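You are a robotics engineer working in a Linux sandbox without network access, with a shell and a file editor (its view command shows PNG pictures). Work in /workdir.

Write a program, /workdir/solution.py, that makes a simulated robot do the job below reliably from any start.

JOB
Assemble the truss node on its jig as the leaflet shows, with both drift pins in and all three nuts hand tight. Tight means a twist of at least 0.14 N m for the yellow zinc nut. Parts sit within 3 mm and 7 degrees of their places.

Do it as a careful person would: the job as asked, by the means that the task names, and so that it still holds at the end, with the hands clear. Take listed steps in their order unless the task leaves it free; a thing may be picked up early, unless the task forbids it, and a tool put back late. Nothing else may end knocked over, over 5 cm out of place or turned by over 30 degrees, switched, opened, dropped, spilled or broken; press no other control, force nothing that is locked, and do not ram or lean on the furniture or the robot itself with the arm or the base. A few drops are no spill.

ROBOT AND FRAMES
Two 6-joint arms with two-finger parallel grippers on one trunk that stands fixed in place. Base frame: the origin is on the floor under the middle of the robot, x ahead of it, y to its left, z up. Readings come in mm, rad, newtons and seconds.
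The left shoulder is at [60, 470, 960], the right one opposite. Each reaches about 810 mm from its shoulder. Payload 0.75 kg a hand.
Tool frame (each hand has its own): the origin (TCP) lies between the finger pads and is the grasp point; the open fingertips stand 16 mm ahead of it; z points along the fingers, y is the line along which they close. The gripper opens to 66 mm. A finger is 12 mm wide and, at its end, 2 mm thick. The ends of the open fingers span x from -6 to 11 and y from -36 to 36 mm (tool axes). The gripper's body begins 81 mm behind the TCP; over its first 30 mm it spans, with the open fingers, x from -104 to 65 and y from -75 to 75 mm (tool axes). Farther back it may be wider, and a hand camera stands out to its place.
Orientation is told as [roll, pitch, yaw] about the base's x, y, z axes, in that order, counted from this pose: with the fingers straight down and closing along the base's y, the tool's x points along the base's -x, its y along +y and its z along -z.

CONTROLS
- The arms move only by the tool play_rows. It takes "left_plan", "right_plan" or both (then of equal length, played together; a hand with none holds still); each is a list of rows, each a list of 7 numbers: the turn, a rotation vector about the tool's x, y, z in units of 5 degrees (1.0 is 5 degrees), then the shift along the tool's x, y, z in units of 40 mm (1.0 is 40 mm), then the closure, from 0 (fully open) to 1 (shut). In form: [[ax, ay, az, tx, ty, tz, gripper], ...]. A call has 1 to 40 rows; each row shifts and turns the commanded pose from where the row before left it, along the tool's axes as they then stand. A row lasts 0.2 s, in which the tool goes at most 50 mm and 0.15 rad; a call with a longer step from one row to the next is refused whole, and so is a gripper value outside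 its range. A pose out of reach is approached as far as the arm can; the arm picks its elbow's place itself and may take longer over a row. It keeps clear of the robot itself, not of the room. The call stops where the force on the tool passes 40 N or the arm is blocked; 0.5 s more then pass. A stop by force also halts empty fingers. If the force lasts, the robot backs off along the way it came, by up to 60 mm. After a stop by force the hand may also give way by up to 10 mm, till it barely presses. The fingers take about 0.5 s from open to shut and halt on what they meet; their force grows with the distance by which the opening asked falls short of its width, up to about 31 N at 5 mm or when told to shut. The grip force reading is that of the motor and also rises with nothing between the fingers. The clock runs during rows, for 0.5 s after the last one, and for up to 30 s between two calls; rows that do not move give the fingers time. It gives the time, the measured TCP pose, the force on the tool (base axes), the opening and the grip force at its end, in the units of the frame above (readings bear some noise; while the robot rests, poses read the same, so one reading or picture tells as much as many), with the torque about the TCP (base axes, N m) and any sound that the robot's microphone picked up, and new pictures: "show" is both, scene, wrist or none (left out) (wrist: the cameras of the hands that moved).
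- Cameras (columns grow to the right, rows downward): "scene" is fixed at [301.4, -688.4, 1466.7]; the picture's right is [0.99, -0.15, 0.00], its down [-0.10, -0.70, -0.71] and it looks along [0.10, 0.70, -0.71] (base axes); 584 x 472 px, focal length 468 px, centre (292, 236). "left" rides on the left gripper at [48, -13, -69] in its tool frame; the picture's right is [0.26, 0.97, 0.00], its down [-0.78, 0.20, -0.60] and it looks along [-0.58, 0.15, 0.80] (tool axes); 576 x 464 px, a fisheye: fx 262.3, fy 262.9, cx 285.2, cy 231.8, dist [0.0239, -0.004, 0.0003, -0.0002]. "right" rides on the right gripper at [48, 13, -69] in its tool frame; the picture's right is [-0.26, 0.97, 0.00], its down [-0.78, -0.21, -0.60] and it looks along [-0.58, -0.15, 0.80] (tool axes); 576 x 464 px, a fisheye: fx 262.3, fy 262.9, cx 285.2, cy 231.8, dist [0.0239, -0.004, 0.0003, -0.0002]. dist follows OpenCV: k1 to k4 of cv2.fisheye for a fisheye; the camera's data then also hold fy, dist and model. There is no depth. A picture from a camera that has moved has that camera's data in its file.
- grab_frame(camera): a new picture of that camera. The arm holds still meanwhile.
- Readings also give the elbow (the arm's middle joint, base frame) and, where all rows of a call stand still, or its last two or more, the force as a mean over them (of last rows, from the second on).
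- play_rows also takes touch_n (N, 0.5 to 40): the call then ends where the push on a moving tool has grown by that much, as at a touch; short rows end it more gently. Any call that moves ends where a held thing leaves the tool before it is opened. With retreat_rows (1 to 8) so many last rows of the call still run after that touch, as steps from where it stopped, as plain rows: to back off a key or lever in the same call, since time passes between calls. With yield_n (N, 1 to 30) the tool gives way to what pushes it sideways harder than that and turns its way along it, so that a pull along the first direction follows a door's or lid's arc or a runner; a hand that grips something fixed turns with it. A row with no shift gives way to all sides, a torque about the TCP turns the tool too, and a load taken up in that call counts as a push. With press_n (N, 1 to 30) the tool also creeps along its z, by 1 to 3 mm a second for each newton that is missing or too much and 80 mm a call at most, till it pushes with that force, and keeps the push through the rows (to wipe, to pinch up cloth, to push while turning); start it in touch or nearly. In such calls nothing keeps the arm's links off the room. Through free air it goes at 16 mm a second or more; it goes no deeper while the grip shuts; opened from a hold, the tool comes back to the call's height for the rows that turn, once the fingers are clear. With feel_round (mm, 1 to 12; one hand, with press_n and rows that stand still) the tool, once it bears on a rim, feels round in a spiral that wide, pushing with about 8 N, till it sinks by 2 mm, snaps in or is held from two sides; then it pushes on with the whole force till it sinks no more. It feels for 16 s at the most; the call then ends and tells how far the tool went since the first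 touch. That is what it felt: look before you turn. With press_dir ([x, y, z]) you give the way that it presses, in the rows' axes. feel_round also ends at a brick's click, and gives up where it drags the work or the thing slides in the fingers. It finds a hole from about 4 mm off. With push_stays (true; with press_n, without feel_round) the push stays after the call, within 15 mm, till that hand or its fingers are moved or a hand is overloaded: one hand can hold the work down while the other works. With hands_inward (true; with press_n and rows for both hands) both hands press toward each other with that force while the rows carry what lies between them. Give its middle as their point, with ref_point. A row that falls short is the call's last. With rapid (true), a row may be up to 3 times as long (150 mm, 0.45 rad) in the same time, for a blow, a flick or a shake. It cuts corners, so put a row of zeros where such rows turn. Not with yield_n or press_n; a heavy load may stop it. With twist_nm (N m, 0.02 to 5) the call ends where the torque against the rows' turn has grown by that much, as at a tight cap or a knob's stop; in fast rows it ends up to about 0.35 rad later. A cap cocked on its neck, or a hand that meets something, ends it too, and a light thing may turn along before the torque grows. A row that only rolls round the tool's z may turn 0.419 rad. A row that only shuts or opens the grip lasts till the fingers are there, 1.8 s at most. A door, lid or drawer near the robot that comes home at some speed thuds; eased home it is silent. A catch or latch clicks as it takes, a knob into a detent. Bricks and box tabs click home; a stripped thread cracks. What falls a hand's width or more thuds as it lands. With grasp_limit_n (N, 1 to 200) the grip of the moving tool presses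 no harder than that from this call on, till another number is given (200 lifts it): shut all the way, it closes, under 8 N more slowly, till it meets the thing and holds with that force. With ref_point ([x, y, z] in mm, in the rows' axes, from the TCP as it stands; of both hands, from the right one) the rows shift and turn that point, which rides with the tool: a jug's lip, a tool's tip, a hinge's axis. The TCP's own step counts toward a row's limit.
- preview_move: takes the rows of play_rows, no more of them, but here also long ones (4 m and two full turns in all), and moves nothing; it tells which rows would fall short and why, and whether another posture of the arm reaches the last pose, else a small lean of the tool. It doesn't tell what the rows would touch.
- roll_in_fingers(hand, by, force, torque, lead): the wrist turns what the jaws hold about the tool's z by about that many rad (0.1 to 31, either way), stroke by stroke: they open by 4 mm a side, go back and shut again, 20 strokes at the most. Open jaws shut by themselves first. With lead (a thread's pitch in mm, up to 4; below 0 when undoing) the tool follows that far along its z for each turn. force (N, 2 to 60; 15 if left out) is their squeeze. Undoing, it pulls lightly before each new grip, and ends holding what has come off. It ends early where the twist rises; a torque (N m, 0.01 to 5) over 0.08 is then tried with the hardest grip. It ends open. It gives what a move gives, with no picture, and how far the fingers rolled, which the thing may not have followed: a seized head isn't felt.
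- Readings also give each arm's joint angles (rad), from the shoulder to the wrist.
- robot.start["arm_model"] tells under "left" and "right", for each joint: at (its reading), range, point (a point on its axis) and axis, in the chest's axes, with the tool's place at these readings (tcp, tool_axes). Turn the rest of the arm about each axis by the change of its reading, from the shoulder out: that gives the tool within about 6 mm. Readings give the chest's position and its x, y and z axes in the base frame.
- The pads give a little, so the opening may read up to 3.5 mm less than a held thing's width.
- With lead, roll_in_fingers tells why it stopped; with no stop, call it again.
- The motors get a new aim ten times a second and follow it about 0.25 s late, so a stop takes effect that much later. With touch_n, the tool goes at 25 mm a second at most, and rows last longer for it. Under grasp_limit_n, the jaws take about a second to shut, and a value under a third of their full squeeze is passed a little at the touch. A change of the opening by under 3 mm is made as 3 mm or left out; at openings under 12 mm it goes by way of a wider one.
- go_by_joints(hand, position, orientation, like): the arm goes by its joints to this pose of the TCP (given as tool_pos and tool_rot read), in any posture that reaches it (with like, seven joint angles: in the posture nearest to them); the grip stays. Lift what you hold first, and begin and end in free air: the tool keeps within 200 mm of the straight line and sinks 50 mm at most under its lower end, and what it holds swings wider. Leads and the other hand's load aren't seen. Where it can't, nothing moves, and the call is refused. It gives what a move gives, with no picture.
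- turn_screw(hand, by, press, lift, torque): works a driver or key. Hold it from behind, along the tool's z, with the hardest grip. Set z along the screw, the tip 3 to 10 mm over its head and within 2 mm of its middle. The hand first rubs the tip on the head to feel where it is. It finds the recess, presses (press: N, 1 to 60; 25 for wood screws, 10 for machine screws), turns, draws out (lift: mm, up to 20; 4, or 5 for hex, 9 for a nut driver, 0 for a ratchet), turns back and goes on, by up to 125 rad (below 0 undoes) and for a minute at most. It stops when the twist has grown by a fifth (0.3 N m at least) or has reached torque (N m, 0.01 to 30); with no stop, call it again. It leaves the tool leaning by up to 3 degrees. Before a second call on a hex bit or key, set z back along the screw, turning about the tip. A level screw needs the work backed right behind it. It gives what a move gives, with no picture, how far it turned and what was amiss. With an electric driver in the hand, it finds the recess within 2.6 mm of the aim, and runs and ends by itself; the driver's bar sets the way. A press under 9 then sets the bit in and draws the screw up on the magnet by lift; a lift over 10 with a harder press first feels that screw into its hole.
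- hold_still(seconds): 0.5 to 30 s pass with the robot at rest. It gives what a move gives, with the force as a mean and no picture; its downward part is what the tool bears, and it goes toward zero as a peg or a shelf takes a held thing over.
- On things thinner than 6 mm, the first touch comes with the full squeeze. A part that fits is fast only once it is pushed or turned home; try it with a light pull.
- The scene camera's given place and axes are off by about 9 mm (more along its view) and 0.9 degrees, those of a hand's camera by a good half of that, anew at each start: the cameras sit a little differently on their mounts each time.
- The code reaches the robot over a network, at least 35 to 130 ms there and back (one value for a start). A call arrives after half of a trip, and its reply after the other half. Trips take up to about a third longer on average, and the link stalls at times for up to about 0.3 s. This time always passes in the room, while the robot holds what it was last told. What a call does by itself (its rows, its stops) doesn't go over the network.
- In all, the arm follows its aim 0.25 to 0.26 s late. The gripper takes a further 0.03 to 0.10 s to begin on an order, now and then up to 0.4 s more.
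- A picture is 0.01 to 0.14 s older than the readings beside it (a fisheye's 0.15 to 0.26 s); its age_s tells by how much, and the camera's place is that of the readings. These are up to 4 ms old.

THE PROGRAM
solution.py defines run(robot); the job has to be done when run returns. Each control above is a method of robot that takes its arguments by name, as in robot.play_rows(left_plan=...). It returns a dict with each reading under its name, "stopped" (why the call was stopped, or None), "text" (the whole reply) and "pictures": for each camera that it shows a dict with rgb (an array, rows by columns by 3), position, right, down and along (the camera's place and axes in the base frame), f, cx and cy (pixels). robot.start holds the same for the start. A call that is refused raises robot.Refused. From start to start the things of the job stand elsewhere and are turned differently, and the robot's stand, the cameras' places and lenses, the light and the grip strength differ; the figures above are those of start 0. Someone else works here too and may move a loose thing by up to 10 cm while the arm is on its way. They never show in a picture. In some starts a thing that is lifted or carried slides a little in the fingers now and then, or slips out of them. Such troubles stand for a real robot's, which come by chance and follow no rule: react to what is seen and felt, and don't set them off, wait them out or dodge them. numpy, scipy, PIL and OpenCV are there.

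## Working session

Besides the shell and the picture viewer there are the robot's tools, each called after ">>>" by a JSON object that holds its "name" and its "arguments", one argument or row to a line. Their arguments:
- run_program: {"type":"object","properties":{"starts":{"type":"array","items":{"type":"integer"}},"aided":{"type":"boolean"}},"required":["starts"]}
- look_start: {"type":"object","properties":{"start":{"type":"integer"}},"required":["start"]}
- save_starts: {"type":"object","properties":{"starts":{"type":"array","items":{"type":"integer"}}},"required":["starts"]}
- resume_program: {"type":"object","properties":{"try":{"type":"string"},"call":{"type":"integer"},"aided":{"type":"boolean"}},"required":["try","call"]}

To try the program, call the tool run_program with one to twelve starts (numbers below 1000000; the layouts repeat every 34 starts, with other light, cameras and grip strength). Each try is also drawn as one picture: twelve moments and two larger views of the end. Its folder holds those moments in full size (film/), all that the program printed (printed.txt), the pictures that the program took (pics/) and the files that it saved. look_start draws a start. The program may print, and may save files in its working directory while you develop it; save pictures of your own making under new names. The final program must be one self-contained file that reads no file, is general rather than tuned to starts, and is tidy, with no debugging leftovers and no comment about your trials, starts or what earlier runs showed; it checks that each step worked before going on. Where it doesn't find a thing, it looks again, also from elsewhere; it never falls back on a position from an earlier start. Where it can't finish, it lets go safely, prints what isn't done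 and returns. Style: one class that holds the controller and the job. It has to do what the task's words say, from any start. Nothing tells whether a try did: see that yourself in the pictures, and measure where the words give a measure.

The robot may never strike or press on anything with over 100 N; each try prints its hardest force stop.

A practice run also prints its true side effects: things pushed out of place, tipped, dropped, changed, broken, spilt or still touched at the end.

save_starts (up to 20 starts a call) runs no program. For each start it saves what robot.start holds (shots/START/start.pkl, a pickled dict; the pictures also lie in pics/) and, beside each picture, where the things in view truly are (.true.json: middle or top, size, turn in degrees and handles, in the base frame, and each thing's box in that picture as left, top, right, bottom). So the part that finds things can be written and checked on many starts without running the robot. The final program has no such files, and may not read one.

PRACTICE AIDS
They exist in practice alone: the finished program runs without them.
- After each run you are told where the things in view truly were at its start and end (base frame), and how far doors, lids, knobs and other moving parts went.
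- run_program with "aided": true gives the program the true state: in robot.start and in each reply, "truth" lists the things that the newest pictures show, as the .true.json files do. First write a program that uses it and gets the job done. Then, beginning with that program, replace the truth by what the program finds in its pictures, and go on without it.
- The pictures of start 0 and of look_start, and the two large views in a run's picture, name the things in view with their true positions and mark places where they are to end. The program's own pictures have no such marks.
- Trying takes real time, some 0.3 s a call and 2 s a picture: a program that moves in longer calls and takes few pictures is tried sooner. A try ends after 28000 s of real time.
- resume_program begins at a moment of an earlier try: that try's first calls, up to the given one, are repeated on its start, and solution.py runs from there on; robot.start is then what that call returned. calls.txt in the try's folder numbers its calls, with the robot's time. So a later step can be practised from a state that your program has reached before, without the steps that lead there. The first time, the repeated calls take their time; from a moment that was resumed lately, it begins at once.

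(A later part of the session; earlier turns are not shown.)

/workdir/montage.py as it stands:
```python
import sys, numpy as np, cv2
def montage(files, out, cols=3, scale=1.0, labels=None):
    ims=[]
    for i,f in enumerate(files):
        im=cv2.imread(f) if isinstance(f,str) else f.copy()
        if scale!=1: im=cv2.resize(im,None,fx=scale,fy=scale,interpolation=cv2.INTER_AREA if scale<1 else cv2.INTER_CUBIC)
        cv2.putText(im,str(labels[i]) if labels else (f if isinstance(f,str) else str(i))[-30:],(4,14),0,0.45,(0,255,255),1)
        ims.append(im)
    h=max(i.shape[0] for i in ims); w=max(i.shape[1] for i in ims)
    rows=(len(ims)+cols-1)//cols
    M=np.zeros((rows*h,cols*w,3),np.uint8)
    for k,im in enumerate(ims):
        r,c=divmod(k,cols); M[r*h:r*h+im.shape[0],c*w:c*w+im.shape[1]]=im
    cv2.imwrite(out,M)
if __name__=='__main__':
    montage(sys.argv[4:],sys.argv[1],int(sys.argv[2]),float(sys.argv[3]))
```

View /workdir/tmp/m0.png

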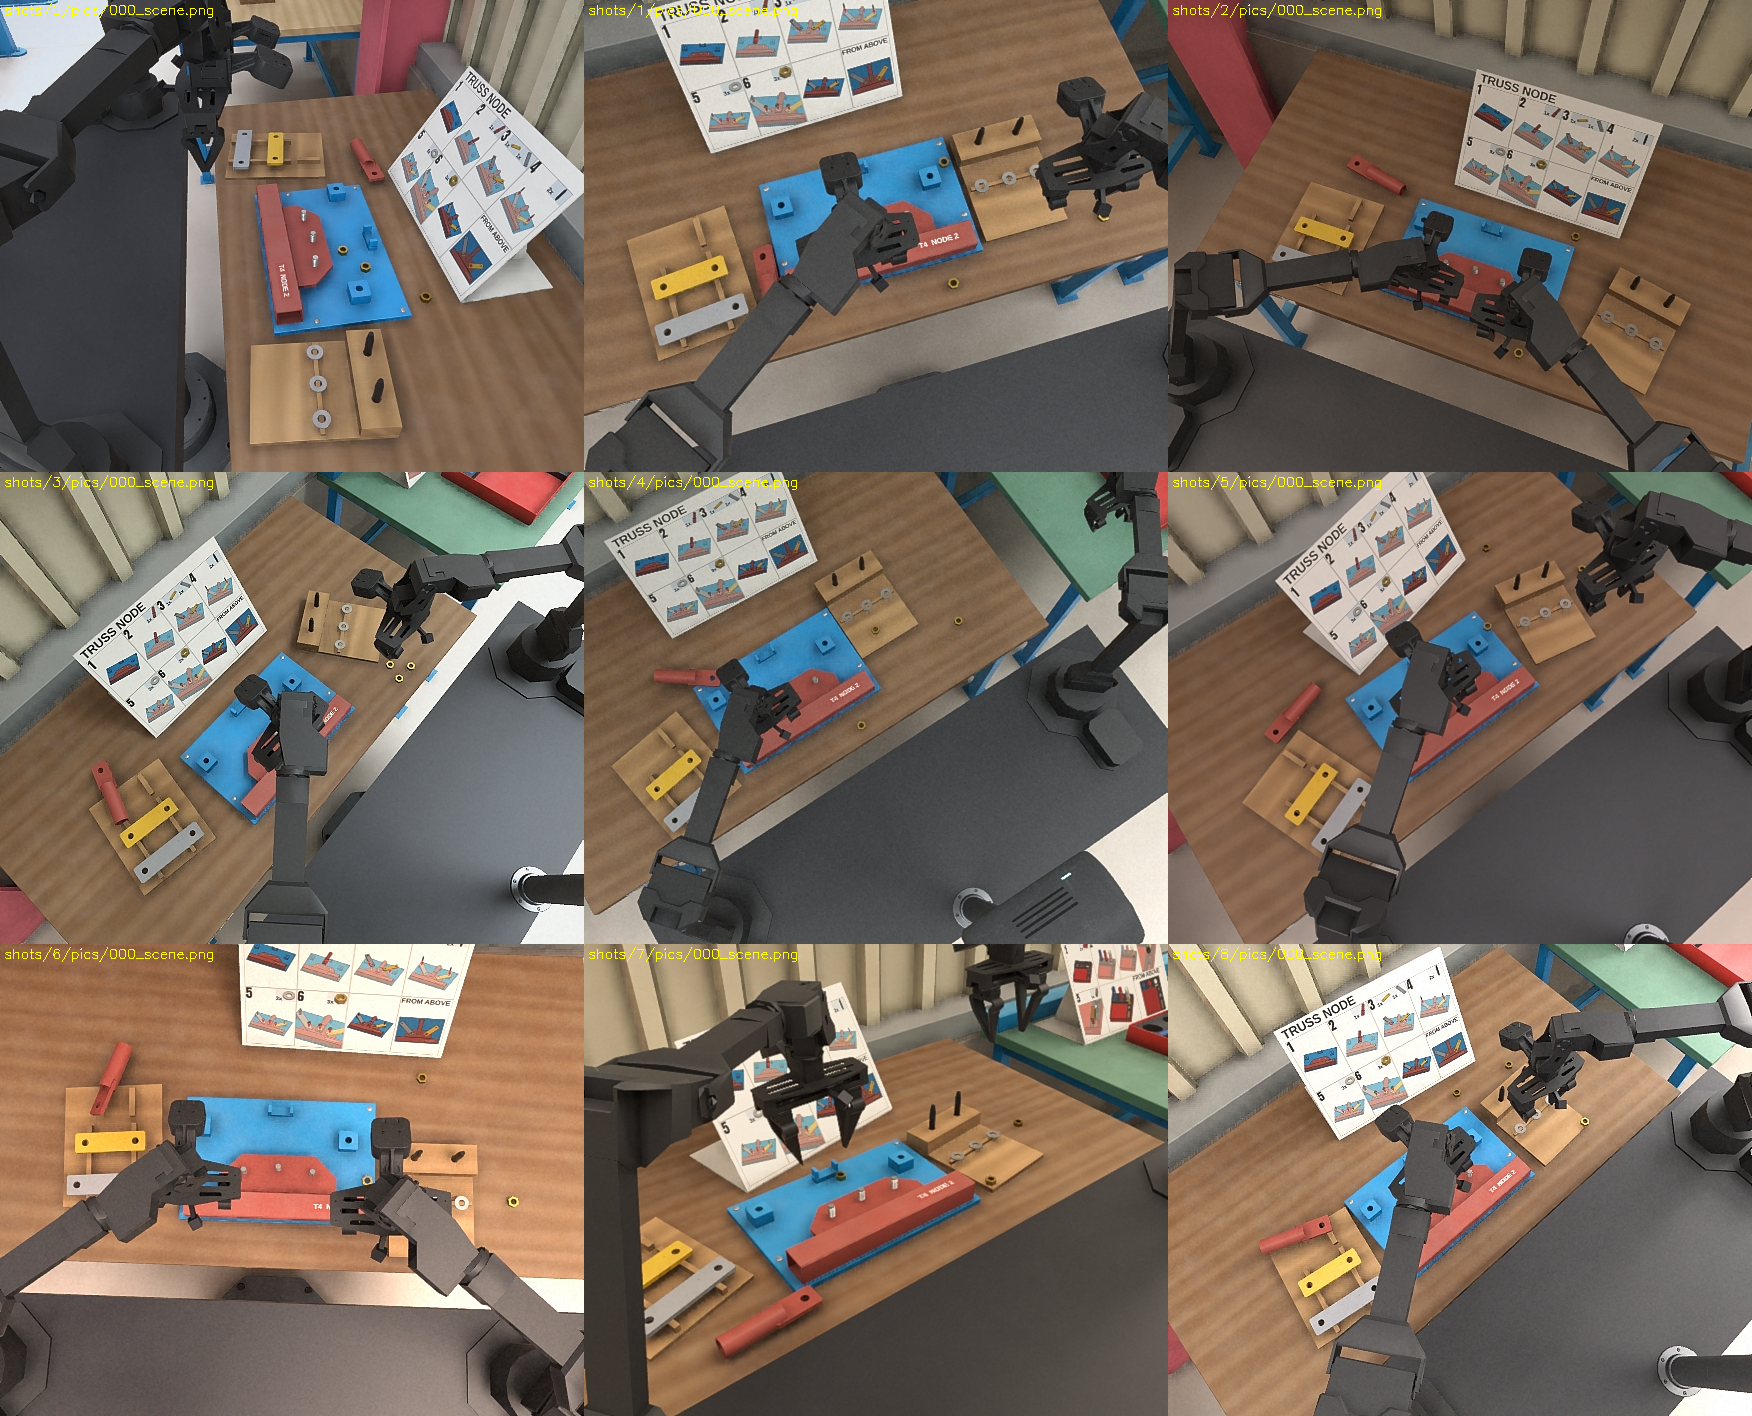

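```bash
cd /workdir; python3 - <<'E'
import json,pickle
for s in range(34):
    d=pickle.load(open(f'shots/{s}/start.pkl','rb'))
    T={}
    for c in ['scene','left','right']:
        for t in json.load(open(f'shots/{s}/pics/000_{c}.true.json'))['things']:
            T[(t['name'],tuple(t['centre']))]=t
    P=d['pictures']
    print(s,'cam',P['scene']['position'],P['scene']['f'],P['scene']['rgb'].shape,P['left']['f'],P['left']['rgb'].shape,d['left_tool_pos'],d['right_tool_pos'], d['chest position'])
    print('   ', '; '.join(f"{t['name'].split()[0][:5]+t['name'].split()[-1][:3]} {[int(x) for x in t['centre']]} y{t['yaw']:.0f}"+(f" t{t['tilt']}" if t['tilt'] else '') for k,t in sorted(T.items())))
E
```

```text
0 cam [ 301.4 -688.4 1466.7] 468.2 (472, 584, 3) 262.3 (464, 576, 3) [277.5, 78.4, 1053.3] [261.3, -123.5, 1088.3] [0.0, 0.0, 960.0]
    braceres [402, 341, 750] y-98; driftpin [469, -374, 792] y-95; driftpin [476, -295, 792] y-95; fixinhol [390, -327, 760] y-95; largewas [383, -384, 759] y-95; largewas [388, -327, 759] y-95; largewas [393, -269, 759] y-95; longbra [318, 353, 765] y-98; shortbra [402, 341, 765] y-98; tubestr [624, 260, 757] y4; yellonut [495, -41, 757] y-89; yellonut [529, -93, 757] y176; yellonut [626, -175, 745] y-173
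1 cam [ 132.1  112.8 1800.7] 561.9 (472, 584, 3) 262.3 (464, 576, 3) [341.4, 88.4, 1039.5] [346.4, -233.0, 1062.7] [-0.0, -0.0, 960.1]
    braceres [478, 389, 750] y-84; driftpin [590, -302, 792] y-90; driftpin [590, -222, 792] y-90; fixinhol [507, -262, 760] y-90; largewas [505, -320, 759] y-90; largewas [505, -262, 759] y-90; largewas [505, -204, 759] y-90; longbra [394, 380, 765] y-84; shortbra [478, 389, 765] y-84; tubestr [422, 248, 757] y89 t23; yellonut [334, -89, 745] y58; yellonut [381, -418, 745] y120; yellonut [576, -148, 757] y179
2 cam [ -57.8 -160.9 2123.7] 648.4 (472, 584, 3) 262.3 (464, 576, 3) [340.0, 92.3, 972.4] [264.6, -115.3, 1084.5] [0.0, -0.1, 960.0]
    braceres [463, 401, 750] y-90; driftpin [553, -392, 792] y-101; driftpin [568, -313, 792] y-101; largewas [466, -393, 759] y-101; largewas [477, -336, 759] y-101; largewas [489, -279, 759] y-101; longbra [378, 401, 765] y-90; shortbra [463, 401, 765] y-90; tubestr [655, 351, 757] y167; yellonut [341, -186, 745] y-150; yellonut [348, -120, 745] y65; yellonut [664, -159, 745] y-176
3 cam [ 162.3  313.1 1867. ] 453.2 (472, 584, 3) 262.3 (464, 576, 3) [325.0, 139.3, 1053.9] [312.3, -165.2, 1058.7] [0.1, -0.1, 959.9]
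    driftpin [557, -207, 792] y-61; driftpin [596, -277, 792] y-61; fixinhol [504, -282, 760] y-61; largewas [474, -232, 759] y-61; largewas [502, -283, 759] y-61; largewas [530, -334, 759] y-61; longbra [436, 447, 765] y-100; shortbra [520, 432, 765] y-100; tubestr [645, 444, 765] y70 t8; yellonut [291, -310, 745] y-39; yellonut [293, -259, 745] y152; yellonut [336, -277, 745] y60
4 cam [   3.9  118.4 2262.7] 628.5 (472, 584, 3) 262.3 (464, 576, 3) [318.3, 152.1, 1044.7] [332.5, -707.9, 993.0] [-0.1, 0.1, 959.9]
    braceres [417, 414, 750] y-80; driftpin [616, -243, 792] y-90; driftpin [616, -163, 792] y-90; largewas [531, -261, 759] y-90; largewas [531, -203, 759] y-90; largewas [531, -145, 759] y-90; longbra [333, 400, 765] y-80; shortbra [417, 414, 765] y-80; tubestr [612, 269, 757] y-36; yellonut [279, -24, 745] y-162; yellonut [373, -378, 745] y-167; yellonut [465, -186, 755] y28
5 cam [ 126.1  192.7 1805.9] 470.8 (472, 584, 3) 262.3 (464, 576, 3) [348.4, 51.5, 1025.2] [313.0, -277.3, 1098.8] [0.2, 0.0, 959.8]
    braceres [436, 354, 750] y-70; driftpin [543, -405, 792] y-101; driftpin [559, -327, 792] y-101; fixinhol [470, -350, 760] y-101; largewas [456, -406, 759] y-101; largewas [468, -349, 759] y-101; largewas [479, -292, 759] y-101; longbra [356, 325, 765] y-70; shortbra [436, 354, 765] y-70; tubestr [626, 288, 757] y-163; yellonut [512, -516, 745] y-124; yellonut [527, -211, 757] y45; yellonut [718, -359, 745] y-74
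6 cam [ 224.   -38.8 1882.3] 563.5 (472, 584, 3) 262.3 (464, 576, 3) [339.8, 94.2, 1005.5] [306.2, -175.4, 1081.0] [0.2, -0.1, 960.0]
    braceres [479, 320, 750] y-85; driftpin [466, -369, 792] y-90; driftpin [466, -289, 792] y-90; fixinhol [384, -329, 760] y-90; largewas [381, -387, 759] y-90; largewas [381, -329, 759] y-90; largewas [381, -271, 759] y-90; longbra [394, 313, 765] y-85; shortbra [479, 320, 765] y-85; tubestr [610, 332, 764] y-100 t40; yellonut [390, -495, 745] y158; yellonut [420, -199, 757] y-81; yellonut [644, -312, 745] y125
7 cam [-269.5  451.3 1427. ] 604.9 (472, 584, 3) 262.3 (464, 576, 3) [334.2, 111.3, 994.1] [342.5, -238.9, 1071.9] [0.0, -0.2, 960.0]
    braceres [495, 343, 750] y-72; driftpin [537, -270, 792] y-82; driftpin [548, -349, 792] y-82; fixinhol [461, -321, 760] y-82; largewas [451, -264, 759] y-82; largewas [459, -321, 759] y-82; largewas [467, -379, 759] y-82; longbra [414, 317, 765] y-72; shortbra [495, 343, 765] y-72; tubestr [300, 235, 757] y3; yellonut [356, -264, 755] y-64; yellonut [483, -474, 745] y106; yellonut [537, -42, 757] y58
8 cam [  84.4  288.4 1785.5] 463.0 (472, 584, 3) 262.3 (464, 576, 3) [320.3, 149.5, 1044.4] [330.6, -121.5, 1013.1] [-0.1, 0.0, 960.1]
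    braceres [414, 396, 750] y-98; driftpin [476, -184, 792] y-87; driftpin [481, -264, 792] y-87; fixinhol [396, -228, 760] y-87; largewas [390, -170, 759] y-87; largewas [393, -228, 759] y-87; largewas [397, -286, 759] y-87; longbra [330, 408, 765] y-98; shortbra [414, 396, 765] y-98; tubestr [535, 403, 765] y-21; yellonut [297, -307, 755] y159; yellonut [553, -289, 745] y-143; yellonut [582, -127, 745] y30
9 cam [ 203.3   35.  1845.8] 540.6 (472, 584, 3) 262.3 (464, 576, 3) [329.0, 127.9, 1012.3] [302.9, -181.8, 1093.5] [0.0, 0.3, 960.0]
    braceres [532, 411, 750] y-100; driftpin [552, -273, 792] y-90; driftpin [552, -193, 792] y-90; fixinhol [469, -233, 760] y-90; largewas [467, -291, 759] y-90; largewas [467, -233, 759] y-90; largewas [467, -175, 759] y-90; longbra [448, 425, 765] y-100; shortbra [532, 411, 765] y-100; tubestr [678, 418, 763] y-116 t39; yellonut [293, 41, 745] y-156; yellonut [441, -369, 745] y8; yellonut [736, -290, 745] y19
10 cam [ 267.5 -175.9 1832. ] 510.5 (472, 584, 3) 262.3 (464, 576, 3) [347.5, 56.8, 1019.8] [367.6, -265.4, 1000.7] [-0.1, -0.2, 960.0]
    braceres [514, 227, 750] y-103; driftpin [501, -532, 792] y-118; driftpin [538, -461, 792] y-118; fixinhol [446, -458, 760] y-118; largewas [417, -508, 759] y-118; largewas [444, -457, 759] y-118; largewas [471, -406, 759] y-118; longbra [431, 245, 765] y-103; shortbra [514, 227, 765] y-103; tubestr [322, 215, 757] y-9; yellonut [473, -227, 757] y62; yellonut [626, -466, 745] y-107; yellonut [640, -180, 745] y148
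11 cam [ 160.9 -221.6 1965.1] 648.4 (472, 584, 3) 262.3 (464, 576, 3) [474.7, 334.6, 999.2] [360.6, -671.4, 1009.1] [-0.0, 0.0, 959.9]
    braceres [544, 465, 750] y-95; driftpin [626, -122, 792] y-89; driftpin [628, -202, 792] y-89; largewas [540, -106, 759] y-89; largewas [542, -164, 759] y-89; largewas [543, -222, 759] y-89; longbra [460, 472, 765] y-95; shortbra [544, 465, 765] y-95; trusslea [839, 137, 873] y-92; tubestr [682, 385, 757] y-176 t37; yellonut [332, 82, 745] y-143; yellonut [368, -119, 745] y-121; yellonut [627, -299, 745] y-43
12 cam [ 100.1 -255.1 2211.3] 648.4 (472, 584, 3) 262.3 (464, 576, 3) [347.6, 55.7, 1002.1] [362.0, -207.8, 1036.1] [0.1, -0.1, 960.0]
    braceres [553, 317, 750] y-95; driftpin [537, -402, 792] y-92; driftpin [539, -322, 792] y-92; fixinhol [456, -359, 760] y-92; largewas [452, -417, 759] y-92; largewas [453, -359, 759] y-92; largewas [455, -301, 759] y-92; longbra [468, 324, 765] y-95; shortbra [553, 317, 765] y-95; tubestr [699, 339, 761] y-31 t3; yellonut [342, -45, 745] y-164; yellonut [560, -71, 757] y-136; yellonut [753, -416, 745] y143
13 cam [ 133.1  366.2 1851.5] 504.0 (472, 584, 3) 262.3 (464, 576, 3) [377.3, 177.9, 995.8] [325.8, -134.9, 1005.0] [0.0, 0.0, 960.0]
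    braceres [412, 406, 750] y-100; driftpin [557, -265, 792] y-91; driftpin [559, -185, 792] y-91; fixinhol [476, -223, 760] y-91; largewas [472, -281, 759] y-91; largewas [473, -223, 759] y-91; largewas [475, -165, 759] y-91; longbra [328, 421, 765] y-100; shortbra [412, 406, 765] y-100; trusslea [767, 91, 873] y-91; tubestr [596, 442, 759] y55 t20; yellonut [291, -269, 745] y-148; yellonut [347, -380, 745] y151; yellonut [606, -396, 745] y-108
14 cam [ -16.  -562.4 1812.8] 430.4 (472, 584, 3) 262.3 (464, 576, 3) [434.5, 261.8, 1013.1] [345.8, -690.3, 970.3] [0.1, -0.0, 960.0]
    braceres [486, 439, 750] y-83; driftpin [616, -214, 792] y-80; driftpin [629, -293, 792] y-80; largewas [529, -211, 759] y-80; largewas [539, -268, 759] y-80; largewas [549, -325, 759] y-80; longbra [402, 428, 765] y-83; shortbra [486, 439, 765] y-83; tubestr [614, 482, 764] y-105 t40; yellonut [326, -120, 745] y-83; yellonut [339, -44, 745] y-10; yellonut [497, -38, 757] y7
15 cam [ 178.7 -128.8 1933.9] 564.5 (472, 584, 3) 262.3 (464, 576, 3) [347.9, 52.2, 972.0] [343.4, -237.9, 1058.2] [-0.1, -0.1, 959.9]
    braceres [555, 307, 750] y-80; driftpin [595, -435, 792] y-90; driftpin [595, -355, 792] y-90; fixinhol [513, -395, 760] y-90; largewas [510, -453, 759] y-90; largewas [510, -395, 759] y-90; largewas [510, -337, 759] y-90; longbra [471, 292, 765] y-80; shortbra [555, 307, 765] y-80; tubestr [708, 439, 757] y28 t172; yellonut [332, -269, 745] y105; yellonut [532, -536, 745] y-14; yellonut [553, -148, 757] y145
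16 cam [ 251.9  392.7 1768.9] 503.0 (472, 584, 3) 262.3 (464, 576, 3) [376.2, 180.3, 994.7] [331.0, -121.8, 1047.9] [-0.1, 0.1, 960.0]
    braceres [417, 398, 750] y-77; driftpin [578, -275, 792] y-96; driftpin [586, -196, 792] y-96; fixinhol [500, -227, 760] y-96; largewas [491, -284, 759] y-96; largewas [498, -226, 759] y-96; largewas [504, -169, 759] y-96; longbra [334, 379, 765] y-77; shortbra [417, 398, 765] y-77; tubestr [578, 374, 757] y-23 t37; yellonut [330, -248, 745] y113; yellonut [545, 8, 757] y169; yellonut [619, 130, 745] y-170
17 cam [ 190.9  -34.5 1910.1] 595.6 (472, 584, 3) 262.3 (464, 576, 3) [337.2, 103.0, 973.0] [365.1, -201.9, 1046.5] [0.1, 0.2, 960.3]
    braceres [435, 326, 750] y-80; driftpin [589, -399, 792] y-109; driftpin [615, -324, 792] y-109; fixinhol [524, -335, 760] y-109; largewas [503, -389, 759] y-109; largewas [522, -334, 759] y-109; largewas [540, -279, 759] y-109; longbra [351, 312, 765] y-80; shortbra [435, 326, 765] y-80; trusslea [752, 83, 873] y-85; tubestr [688, 411, 757] y173; yellonut [300, -385, 745] y64; yellonut [353, -253, 745] y55; yellonut [607, -76, 745] y-142
18 cam [ 280.8  470.5 1775.6] 444.9 (472, 584, 3) 262.3 (464, 576, 3) [392.6, 210.9, 1022.1] [342.5, -80.2, 1005.6] [-0.1, 0.1, 960.0]
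    braceres [451, 478, 750] y-92; driftpin [530, -180, 792] y-82; driftpin [542, -259, 792] y-82; fixinhol [455, -232, 760] y-82; largewas [444, -175, 759] y-82; largewas [452, -232, 759] y-82; largewas [461, -290, 759] y-82; longbra [366, 480, 765] y-92; shortbra [451, 478, 765] y-92; tubestr [636, 305, 757] y171; yellonut [304, -79, 745] y153; yellonut [394, -97, 745] y-145; yellonut [690, -220, 745] y102
19 cam [  -8.6  -75.8 2156.6] 648.4 (472, 584, 3) 262.3 (464, 576, 3) [266.0, 113.7, 1072.2] [328.8, -126.8, 1007.3] [-0.0, 0.1, 959.8]
    driftpin [527, -311, 792] y-95; driftpin [534, -231, 792] y-95; fixinhol [448, -264, 760] y-95; largewas [441, -321, 759] y-95; largewas [446, -264, 759] y-95; largewas [450, -206, 759] y-95; longbra [338, 449, 765] y-102; shortbra [421, 431, 765] y-102; tubestr [678, 392, 757] y-136; yellonut [402, -114, 757] y150; yellonut [405, -200, 755] y-14; yellonut [488, -99, 757] y169
20 cam [ 183.3  263.3 1839.3] 521.7 (472, 584, 3) 262.3 (464, 576, 3) [346.0, 67.1, 1032.9] [385.8, -242.4, 1039.3] [-0.0, 0.0, 960.1]
    braceres [411, 322, 750] y-92; driftpin [560, -416, 792] y-97; driftpin [569, -337, 792] y-97; fixinhol [483, -367, 760] y-97; largewas [474, -424, 759] y-97; largewas [480, -367, 759] y-97; largewas [487, -309, 759] y-97; longbra [327, 325, 765] y-92; shortbra [411, 322, 765] y-92; tubestr [743, 314, 757] y106; yellonut [370, -408, 755] y47; yellonut [496, -229, 745] y179; yellonut [618, -179, 745] y59
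21 cam [ 238.6  402.4 1864.1] 499.0 (472, 584, 3) 262.3 (464, 576, 3) [339.6, 95.3, 995.5] [357.4, -214.7, 1001.7] [-0.1, 0.1, 960.0]
    braceres [499, 370, 750] y-81; driftpin [579, -213, 792] y-80; driftpin [593, -292, 792] y-80; fixinhol [505, -268, 760] y-80; largewas [492, -211, 759] y-80; largewas [503, -268, 759] y-80; largewas [513, -325, 759] y-80; longbra [415, 357, 765] y-81; shortbra [499, 370, 765] y-81; tubestr [666, 468, 759] y120 t21; yellonut [288, -108, 745] y50; yellonut [394, -402, 745] y-106; yellonut [443, -271, 755] y62
22 cam [ 170.7 -518.  1661. ] 465.1 (472, 584, 3) 262.3 (464, 576, 3) [273.7, 92.8, 1088.5] [368.5, -195.6, 998.8] [-0.1, 0.0, 960.0]
    driftpin [573, -268, 792] y-74; driftpin [596, -345, 792] y-74; fixinhol [505, -330, 760] y-74; largewas [486, -275, 759] y-74; largewas [503, -331, 759] y-74; largewas [519, -386, 759] y-74; longbra [534, 371, 765] y-88; shortbra [619, 373, 765] y-88; tubestr [713, 459, 765] y-24; yellonut [346, -159, 745] y-148; yellonut [575, -144, 757] y166; yellonut [726, -386, 745] y150
23 cam [ 195.9  297.8 1787.3] 527.9 (472, 584, 3) 262.3 (464, 576, 3) [332.1, 120.4, 1046.9] [315.5, -158.9, 1067.8] [0.1, 0.2, 960.1]
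    braceres [405, 360, 750] y-73; driftpin [557, -258, 792] y-83; driftpin [567, -337, 792] y-83; fixinhol [480, -308, 760] y-83; largewas [470, -251, 759] y-83; largewas [477, -308, 759] y-83; largewas [485, -366, 759] y-83; longbra [324, 335, 765] y-73; shortbra [405, 360, 765] y-73; tubestr [548, 324, 765] y-51 t49; yellonut [300, -273, 745] y29; yellonut [328, -355, 745] y-33; yellonut [578, -125, 745] y-104
24 cam [ -16.7 -100.4 2170.9] 648.4 (472, 584, 3) 262.3 (464, 576, 3) [333.9, 114.7, 1002.5] [310.4, -168.2, 1096.9] [0.1, 0.0, 960.1]
    braceres [424, 365, 750] y-77; driftpin [608, -359, 792] y-108; driftpin [633, -283, 792] y-108; largewas [522, -350, 759] y-108; largewas [540, -295, 759] y-108; largewas [557, -240, 759] y-108; longbra [341, 346, 765] y-77; shortbra [424, 365, 765] y-77; tubestr [566, 409, 757] y15 t37; yellonut [281, -226, 745] y96; yellonut [282, -116, 745] y31; yellonut [566, -141, 757] y-125
25 cam [ 317.2   30.9 1871.9] 593.8 (472, 584, 3) 262.3 (464, 576, 3) [328.4, 130.0, 1052.0] [318.8, -152.2, 1057.3] [-0.1, 0.1, 960.0]
    driftpin [638, -369, 792] y-118; driftpin [676, -298, 792] y-118; largewas [555, -345, 759] y-118; largewas [582, -293, 759] y-118; largewas [609, -242, 759] y-118; longbra [488, 333, 765] y-76; shortbra [570, 353, 765] y-76; tubestr [709, 392, 761] y67 t12; yellonut [339, -219, 745] y-75; yellonut [462, -288, 755] y164; yellonut [562, 35, 757] y-117
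26 cam [  167.1 -1265.2  1375.9] 648.4 (472, 584, 3) 262.3 (464, 576, 3) [336.7, 102.1, 972.1] [370.0, -298.2, 1062.3] [-0.0, 0.0, 959.9]
    braceres [440, 342, 750] y-96; driftpin [464, -284, 792] y-81; driftpin [477, -363, 792] y-81; fixinhol [389, -337, 760] y-81; largewas [377, -280, 759] y-81; largewas [387, -337, 759] y-81; largewas [396, -394, 759] y-81; longbra [356, 351, 765] y-96; shortbra [440, 342, 765] y-96; trusslea [749, 89, 873] y-77; tubestr [525, 387, 765] y176; yellonut [570, -477, 745] y174; yellonut [672, -171, 745] y89
27 cam [-319.7  807.8 1755.5] 648.4 (472, 584, 3) 262.3 (464, 576, 3) [331.0, 123.8, 1031.7] [387.6, -150.9, 972.6] [-0.1, 0.0, 960.0]
    driftpin [522, -285, 792] y-94; driftpin [528, -205, 792] y-94; fixinhol [443, -239, 760] y-94; largewas [436, -296, 759] y-94; largewas [440, -239, 759] y-94; largewas [445, -181, 759] y-94; longbra [436, 438, 765] y-88; shortbra [521, 441, 765] y-88; trusslea [732, 18, 873] y-82; tubestr [696, 399, 759] y119 t20; yellonut [321, -114, 750] y-86 t39; yellonut [500, -379, 745] y-127; yellonut [638, -270, 745] y177
28 cam [ 278.6  681.7 1353.4] 497.5 (472, 584, 3) 262.3 (464, 576, 3) [351.4, -1.3, 970.8] [400.4, -309.4, 1060.3] [-0.2, -0.1, 960.0]
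    braceres [492, 247, 750] y-90; driftpin [591, -505, 792] y-110; driftpin [618, -430, 792] y-110; fixinhol [527, -440, 760] y-110; largewas [505, -494, 759] y-110; largewas [524, -439, 759] y-110; largewas [544, -385, 759] y-110; longbra [407, 247, 765] y-90; shortbra [492, 247, 765] y-90; tubestr [513, 98, 757] y84 t23; yellonut [313, -206, 749] y74 t90; yellonut [645, -287, 745] y14; yellonut [658, -172, 745] y51
29 cam [ 216.6  -42.7 1977.7] 648.4 (472, 584, 3) 262.3 (464, 576, 3) [373.8, 185.5, 1019.3] [322.5, -719.2, 1014.6] [-0.0, 0.1, 959.9]
    braceres [551, 395, 750] y-109; driftpin [578, -315, 792] y-90; driftpin [578, -235, 792] y-90; largewas [493, -332, 759] y-90; largewas [493, -274, 759] y-90; largewas [493, -216, 759] y-90; longbra [470, 423, 765] y-109; shortbra [551, 395, 765] y-109; tubestr [604, 227, 757] y-142 t8; yellonut [447, -128, 757] y121; yellonut [584, 15, 757] y38; yellonut [657, -129, 745] y-1
30 cam [ 201.   128.7 1865.5] 615.6 (472, 584, 3) 262.3 (464, 576, 3) [344.4, 73.7, 996.6] [343.3, -237.4, 1064.3] [0.1, 0.2, 959.8]
    braceres [412, 402, 750] y-82; driftpin [579, -266, 792] y-87; driftpin [583, -346, 792] y-87; fixinhol [499, -310, 760] y-87; largewas [494, -252, 759] y-87; largewas [496, -310, 759] y-87; largewas [499, -368, 759] y-87; longbra [328, 390, 765] y-82; shortbra [412, 402, 765] y-82; trusslea [751, 78, 873] y-107; tubestr [434, 250, 757] y-87 t37; yellonut [300, -309, 745] y77; yellonut [549, -28, 757] y-151; yellonut [663, -204, 745] y74
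31 cam [ 168.9  -15.5 2015. ] 617.8 (472, 584, 3) 262.3 (464, 576, 3) [345.8, 69.4, 1010.9] [296.7, -744.9, 1043.6] [-0.0, 0.2, 960.1]
    braceres [445, 359, 750] y-88; driftpin [665, -217, 792] y-79; driftpin [680, -296, 792] y-79; largewas [578, -215, 759] y-79; largewas [589, -272, 759] y-79; largewas [600, -329, 759] y-79; longbra [360, 355, 765] y-88; shortbra [445, 359, 765] y-88; tubestr [555, 459, 765] y174; yellonut [379, -224, 745] y-164; yellonut [524, 42, 757] y-172; yellonut [555, -433, 745] y-76
32 cam [ 215.3   56.3 1869.9] 501.2 (472, 584, 3) 262.3 (464, 576, 3) [351.3, 8.8, 970.7] [414.5, -410.0, 994.0] [0.1, -0.0, 960.0]
    braceres [466, 305, 750] y-72; driftpin [603, -457, 792] y-97; driftpin [613, -377, 792] y-97; fixinhol [526, -407, 760] y-97; largewas [517, -464, 759] y-97; largewas [524, -407, 759] y-97; largewas [531, -349, 759] y-97; longbra [385, 278, 765] y-72; shortbra [466, 305, 765] y-72; tubestr [558, 360, 765] y36 t8; yellonut [333, -358, 745] y178; yellonut [357, -299, 745] y-37; yellonut [375, -400, 745] y10
33 cam [ 186.5  278.7 1797.3] 498.9 (472, 584, 3) 262.3 (464, 576, 3) [335.7, 108.7, 1016.8] [338.3, -245.1, 1018.3] [-0.0, -0.1, 959.8]
    braceres [425, 407, 750] y-76; driftpin [447, -387, 792] y-104; driftpin [466, -309, 792] y-104; fixinhol [376, -328, 760] y-104; largewas [360, -384, 759] y-104; largewas [374, -328, 759] y-104; largewas [388, -272, 759] y-104; longbra [343, 387, 765] y-76; shortbra [425, 407, 765] y-76; tubestr [579, 163, 757] y-164; yellonut [348, -141, 757] y-47; yellonut [596, -66, 745] y-125; yellonut [600, -207, 745] y38
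```

View /workdir/tmp/m1.png

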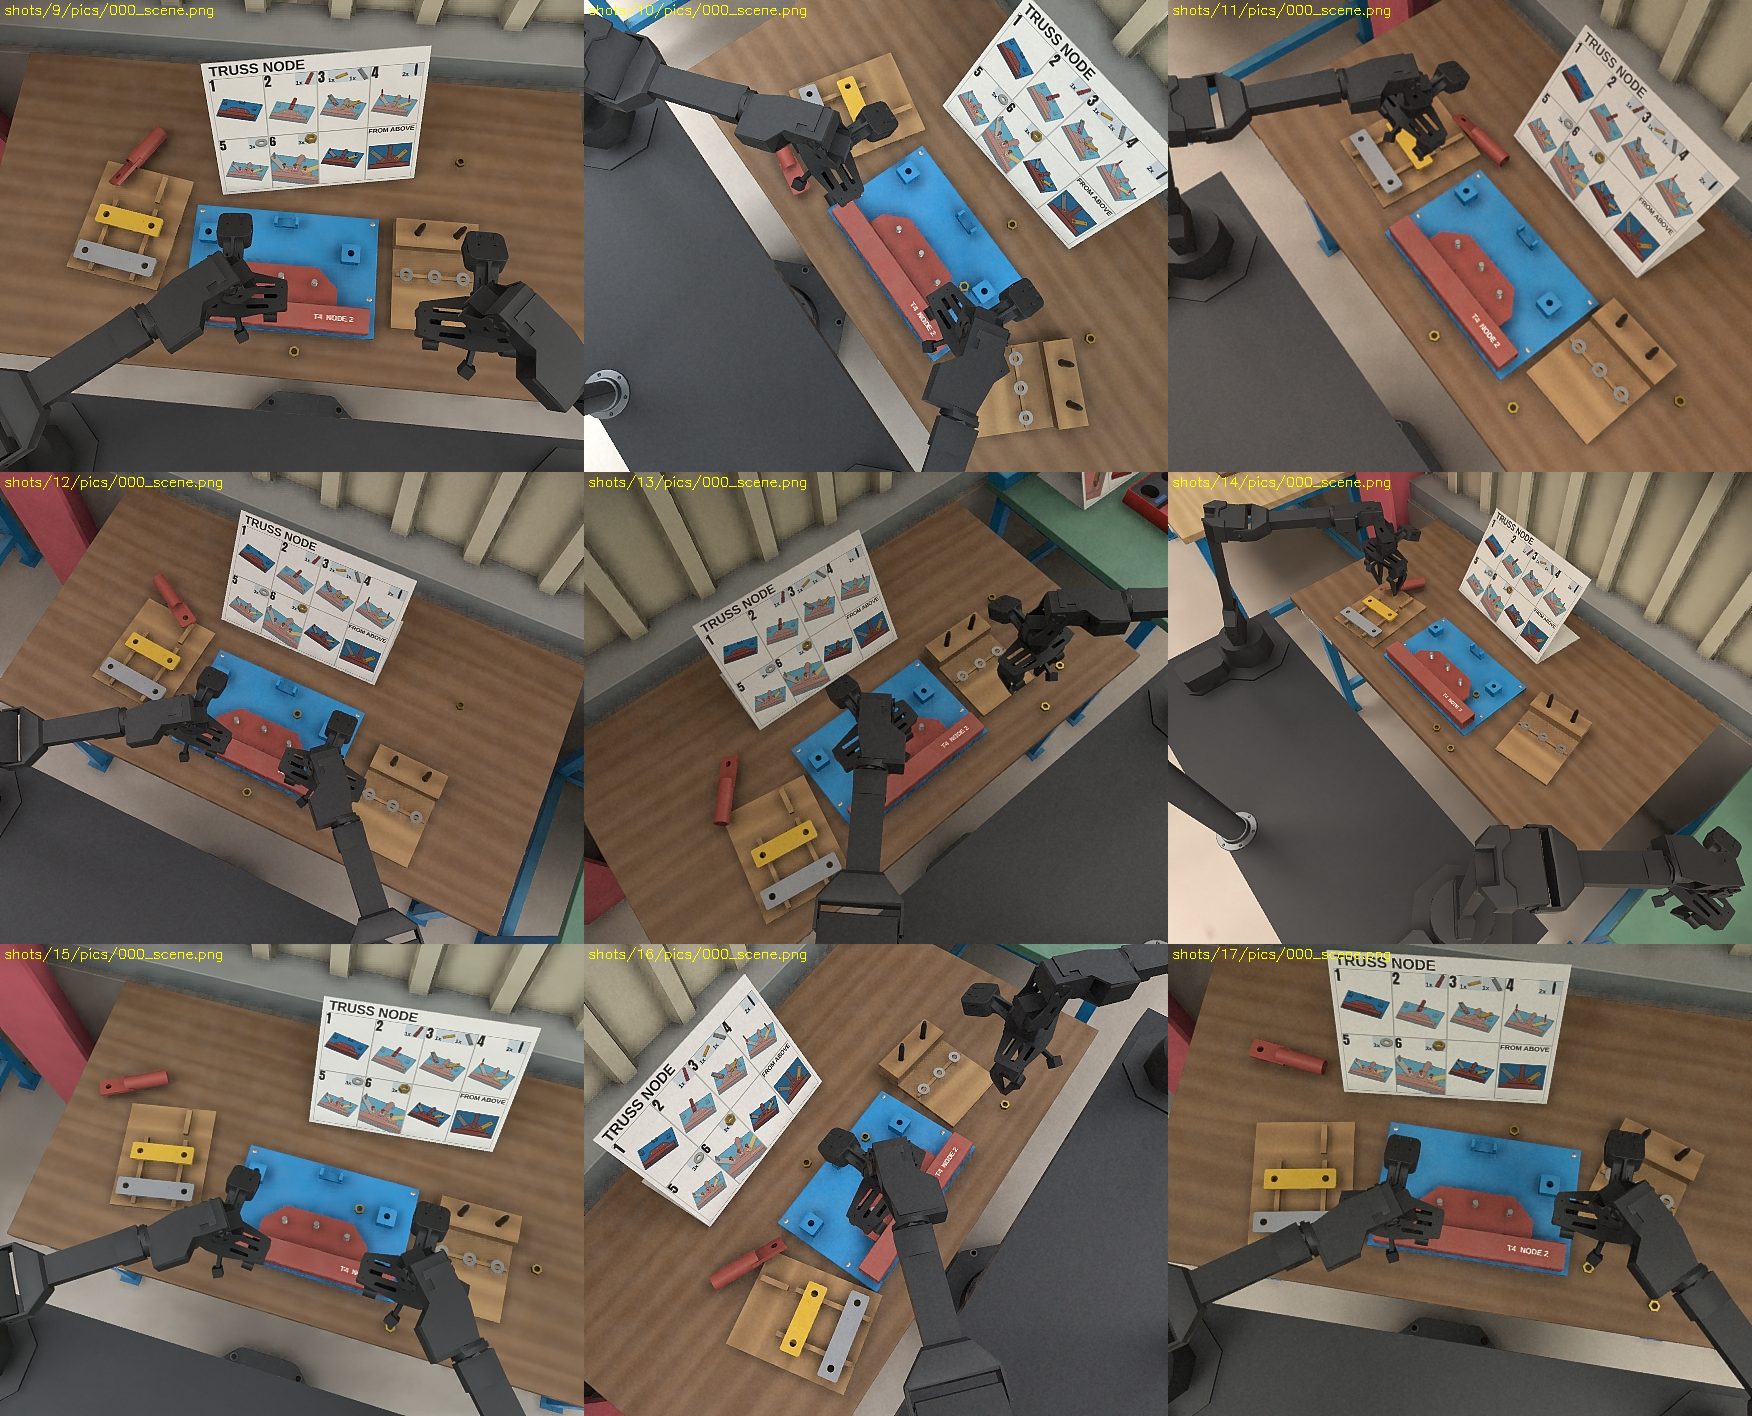

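```bash
cd /workdir; python3 montage.py tmp/m2.png 3 1 $(for i in 18 19 20 21 22 23 24 25 26; do echo shots/$i/pics/000_scene.png; done)
python3 montage.py tmp/m3.png 3 1 $(for i in 27 28 29 30 31 32 33; do echo shots/$i/pics/000_scene.png; done)
```

```text
(no output)
```

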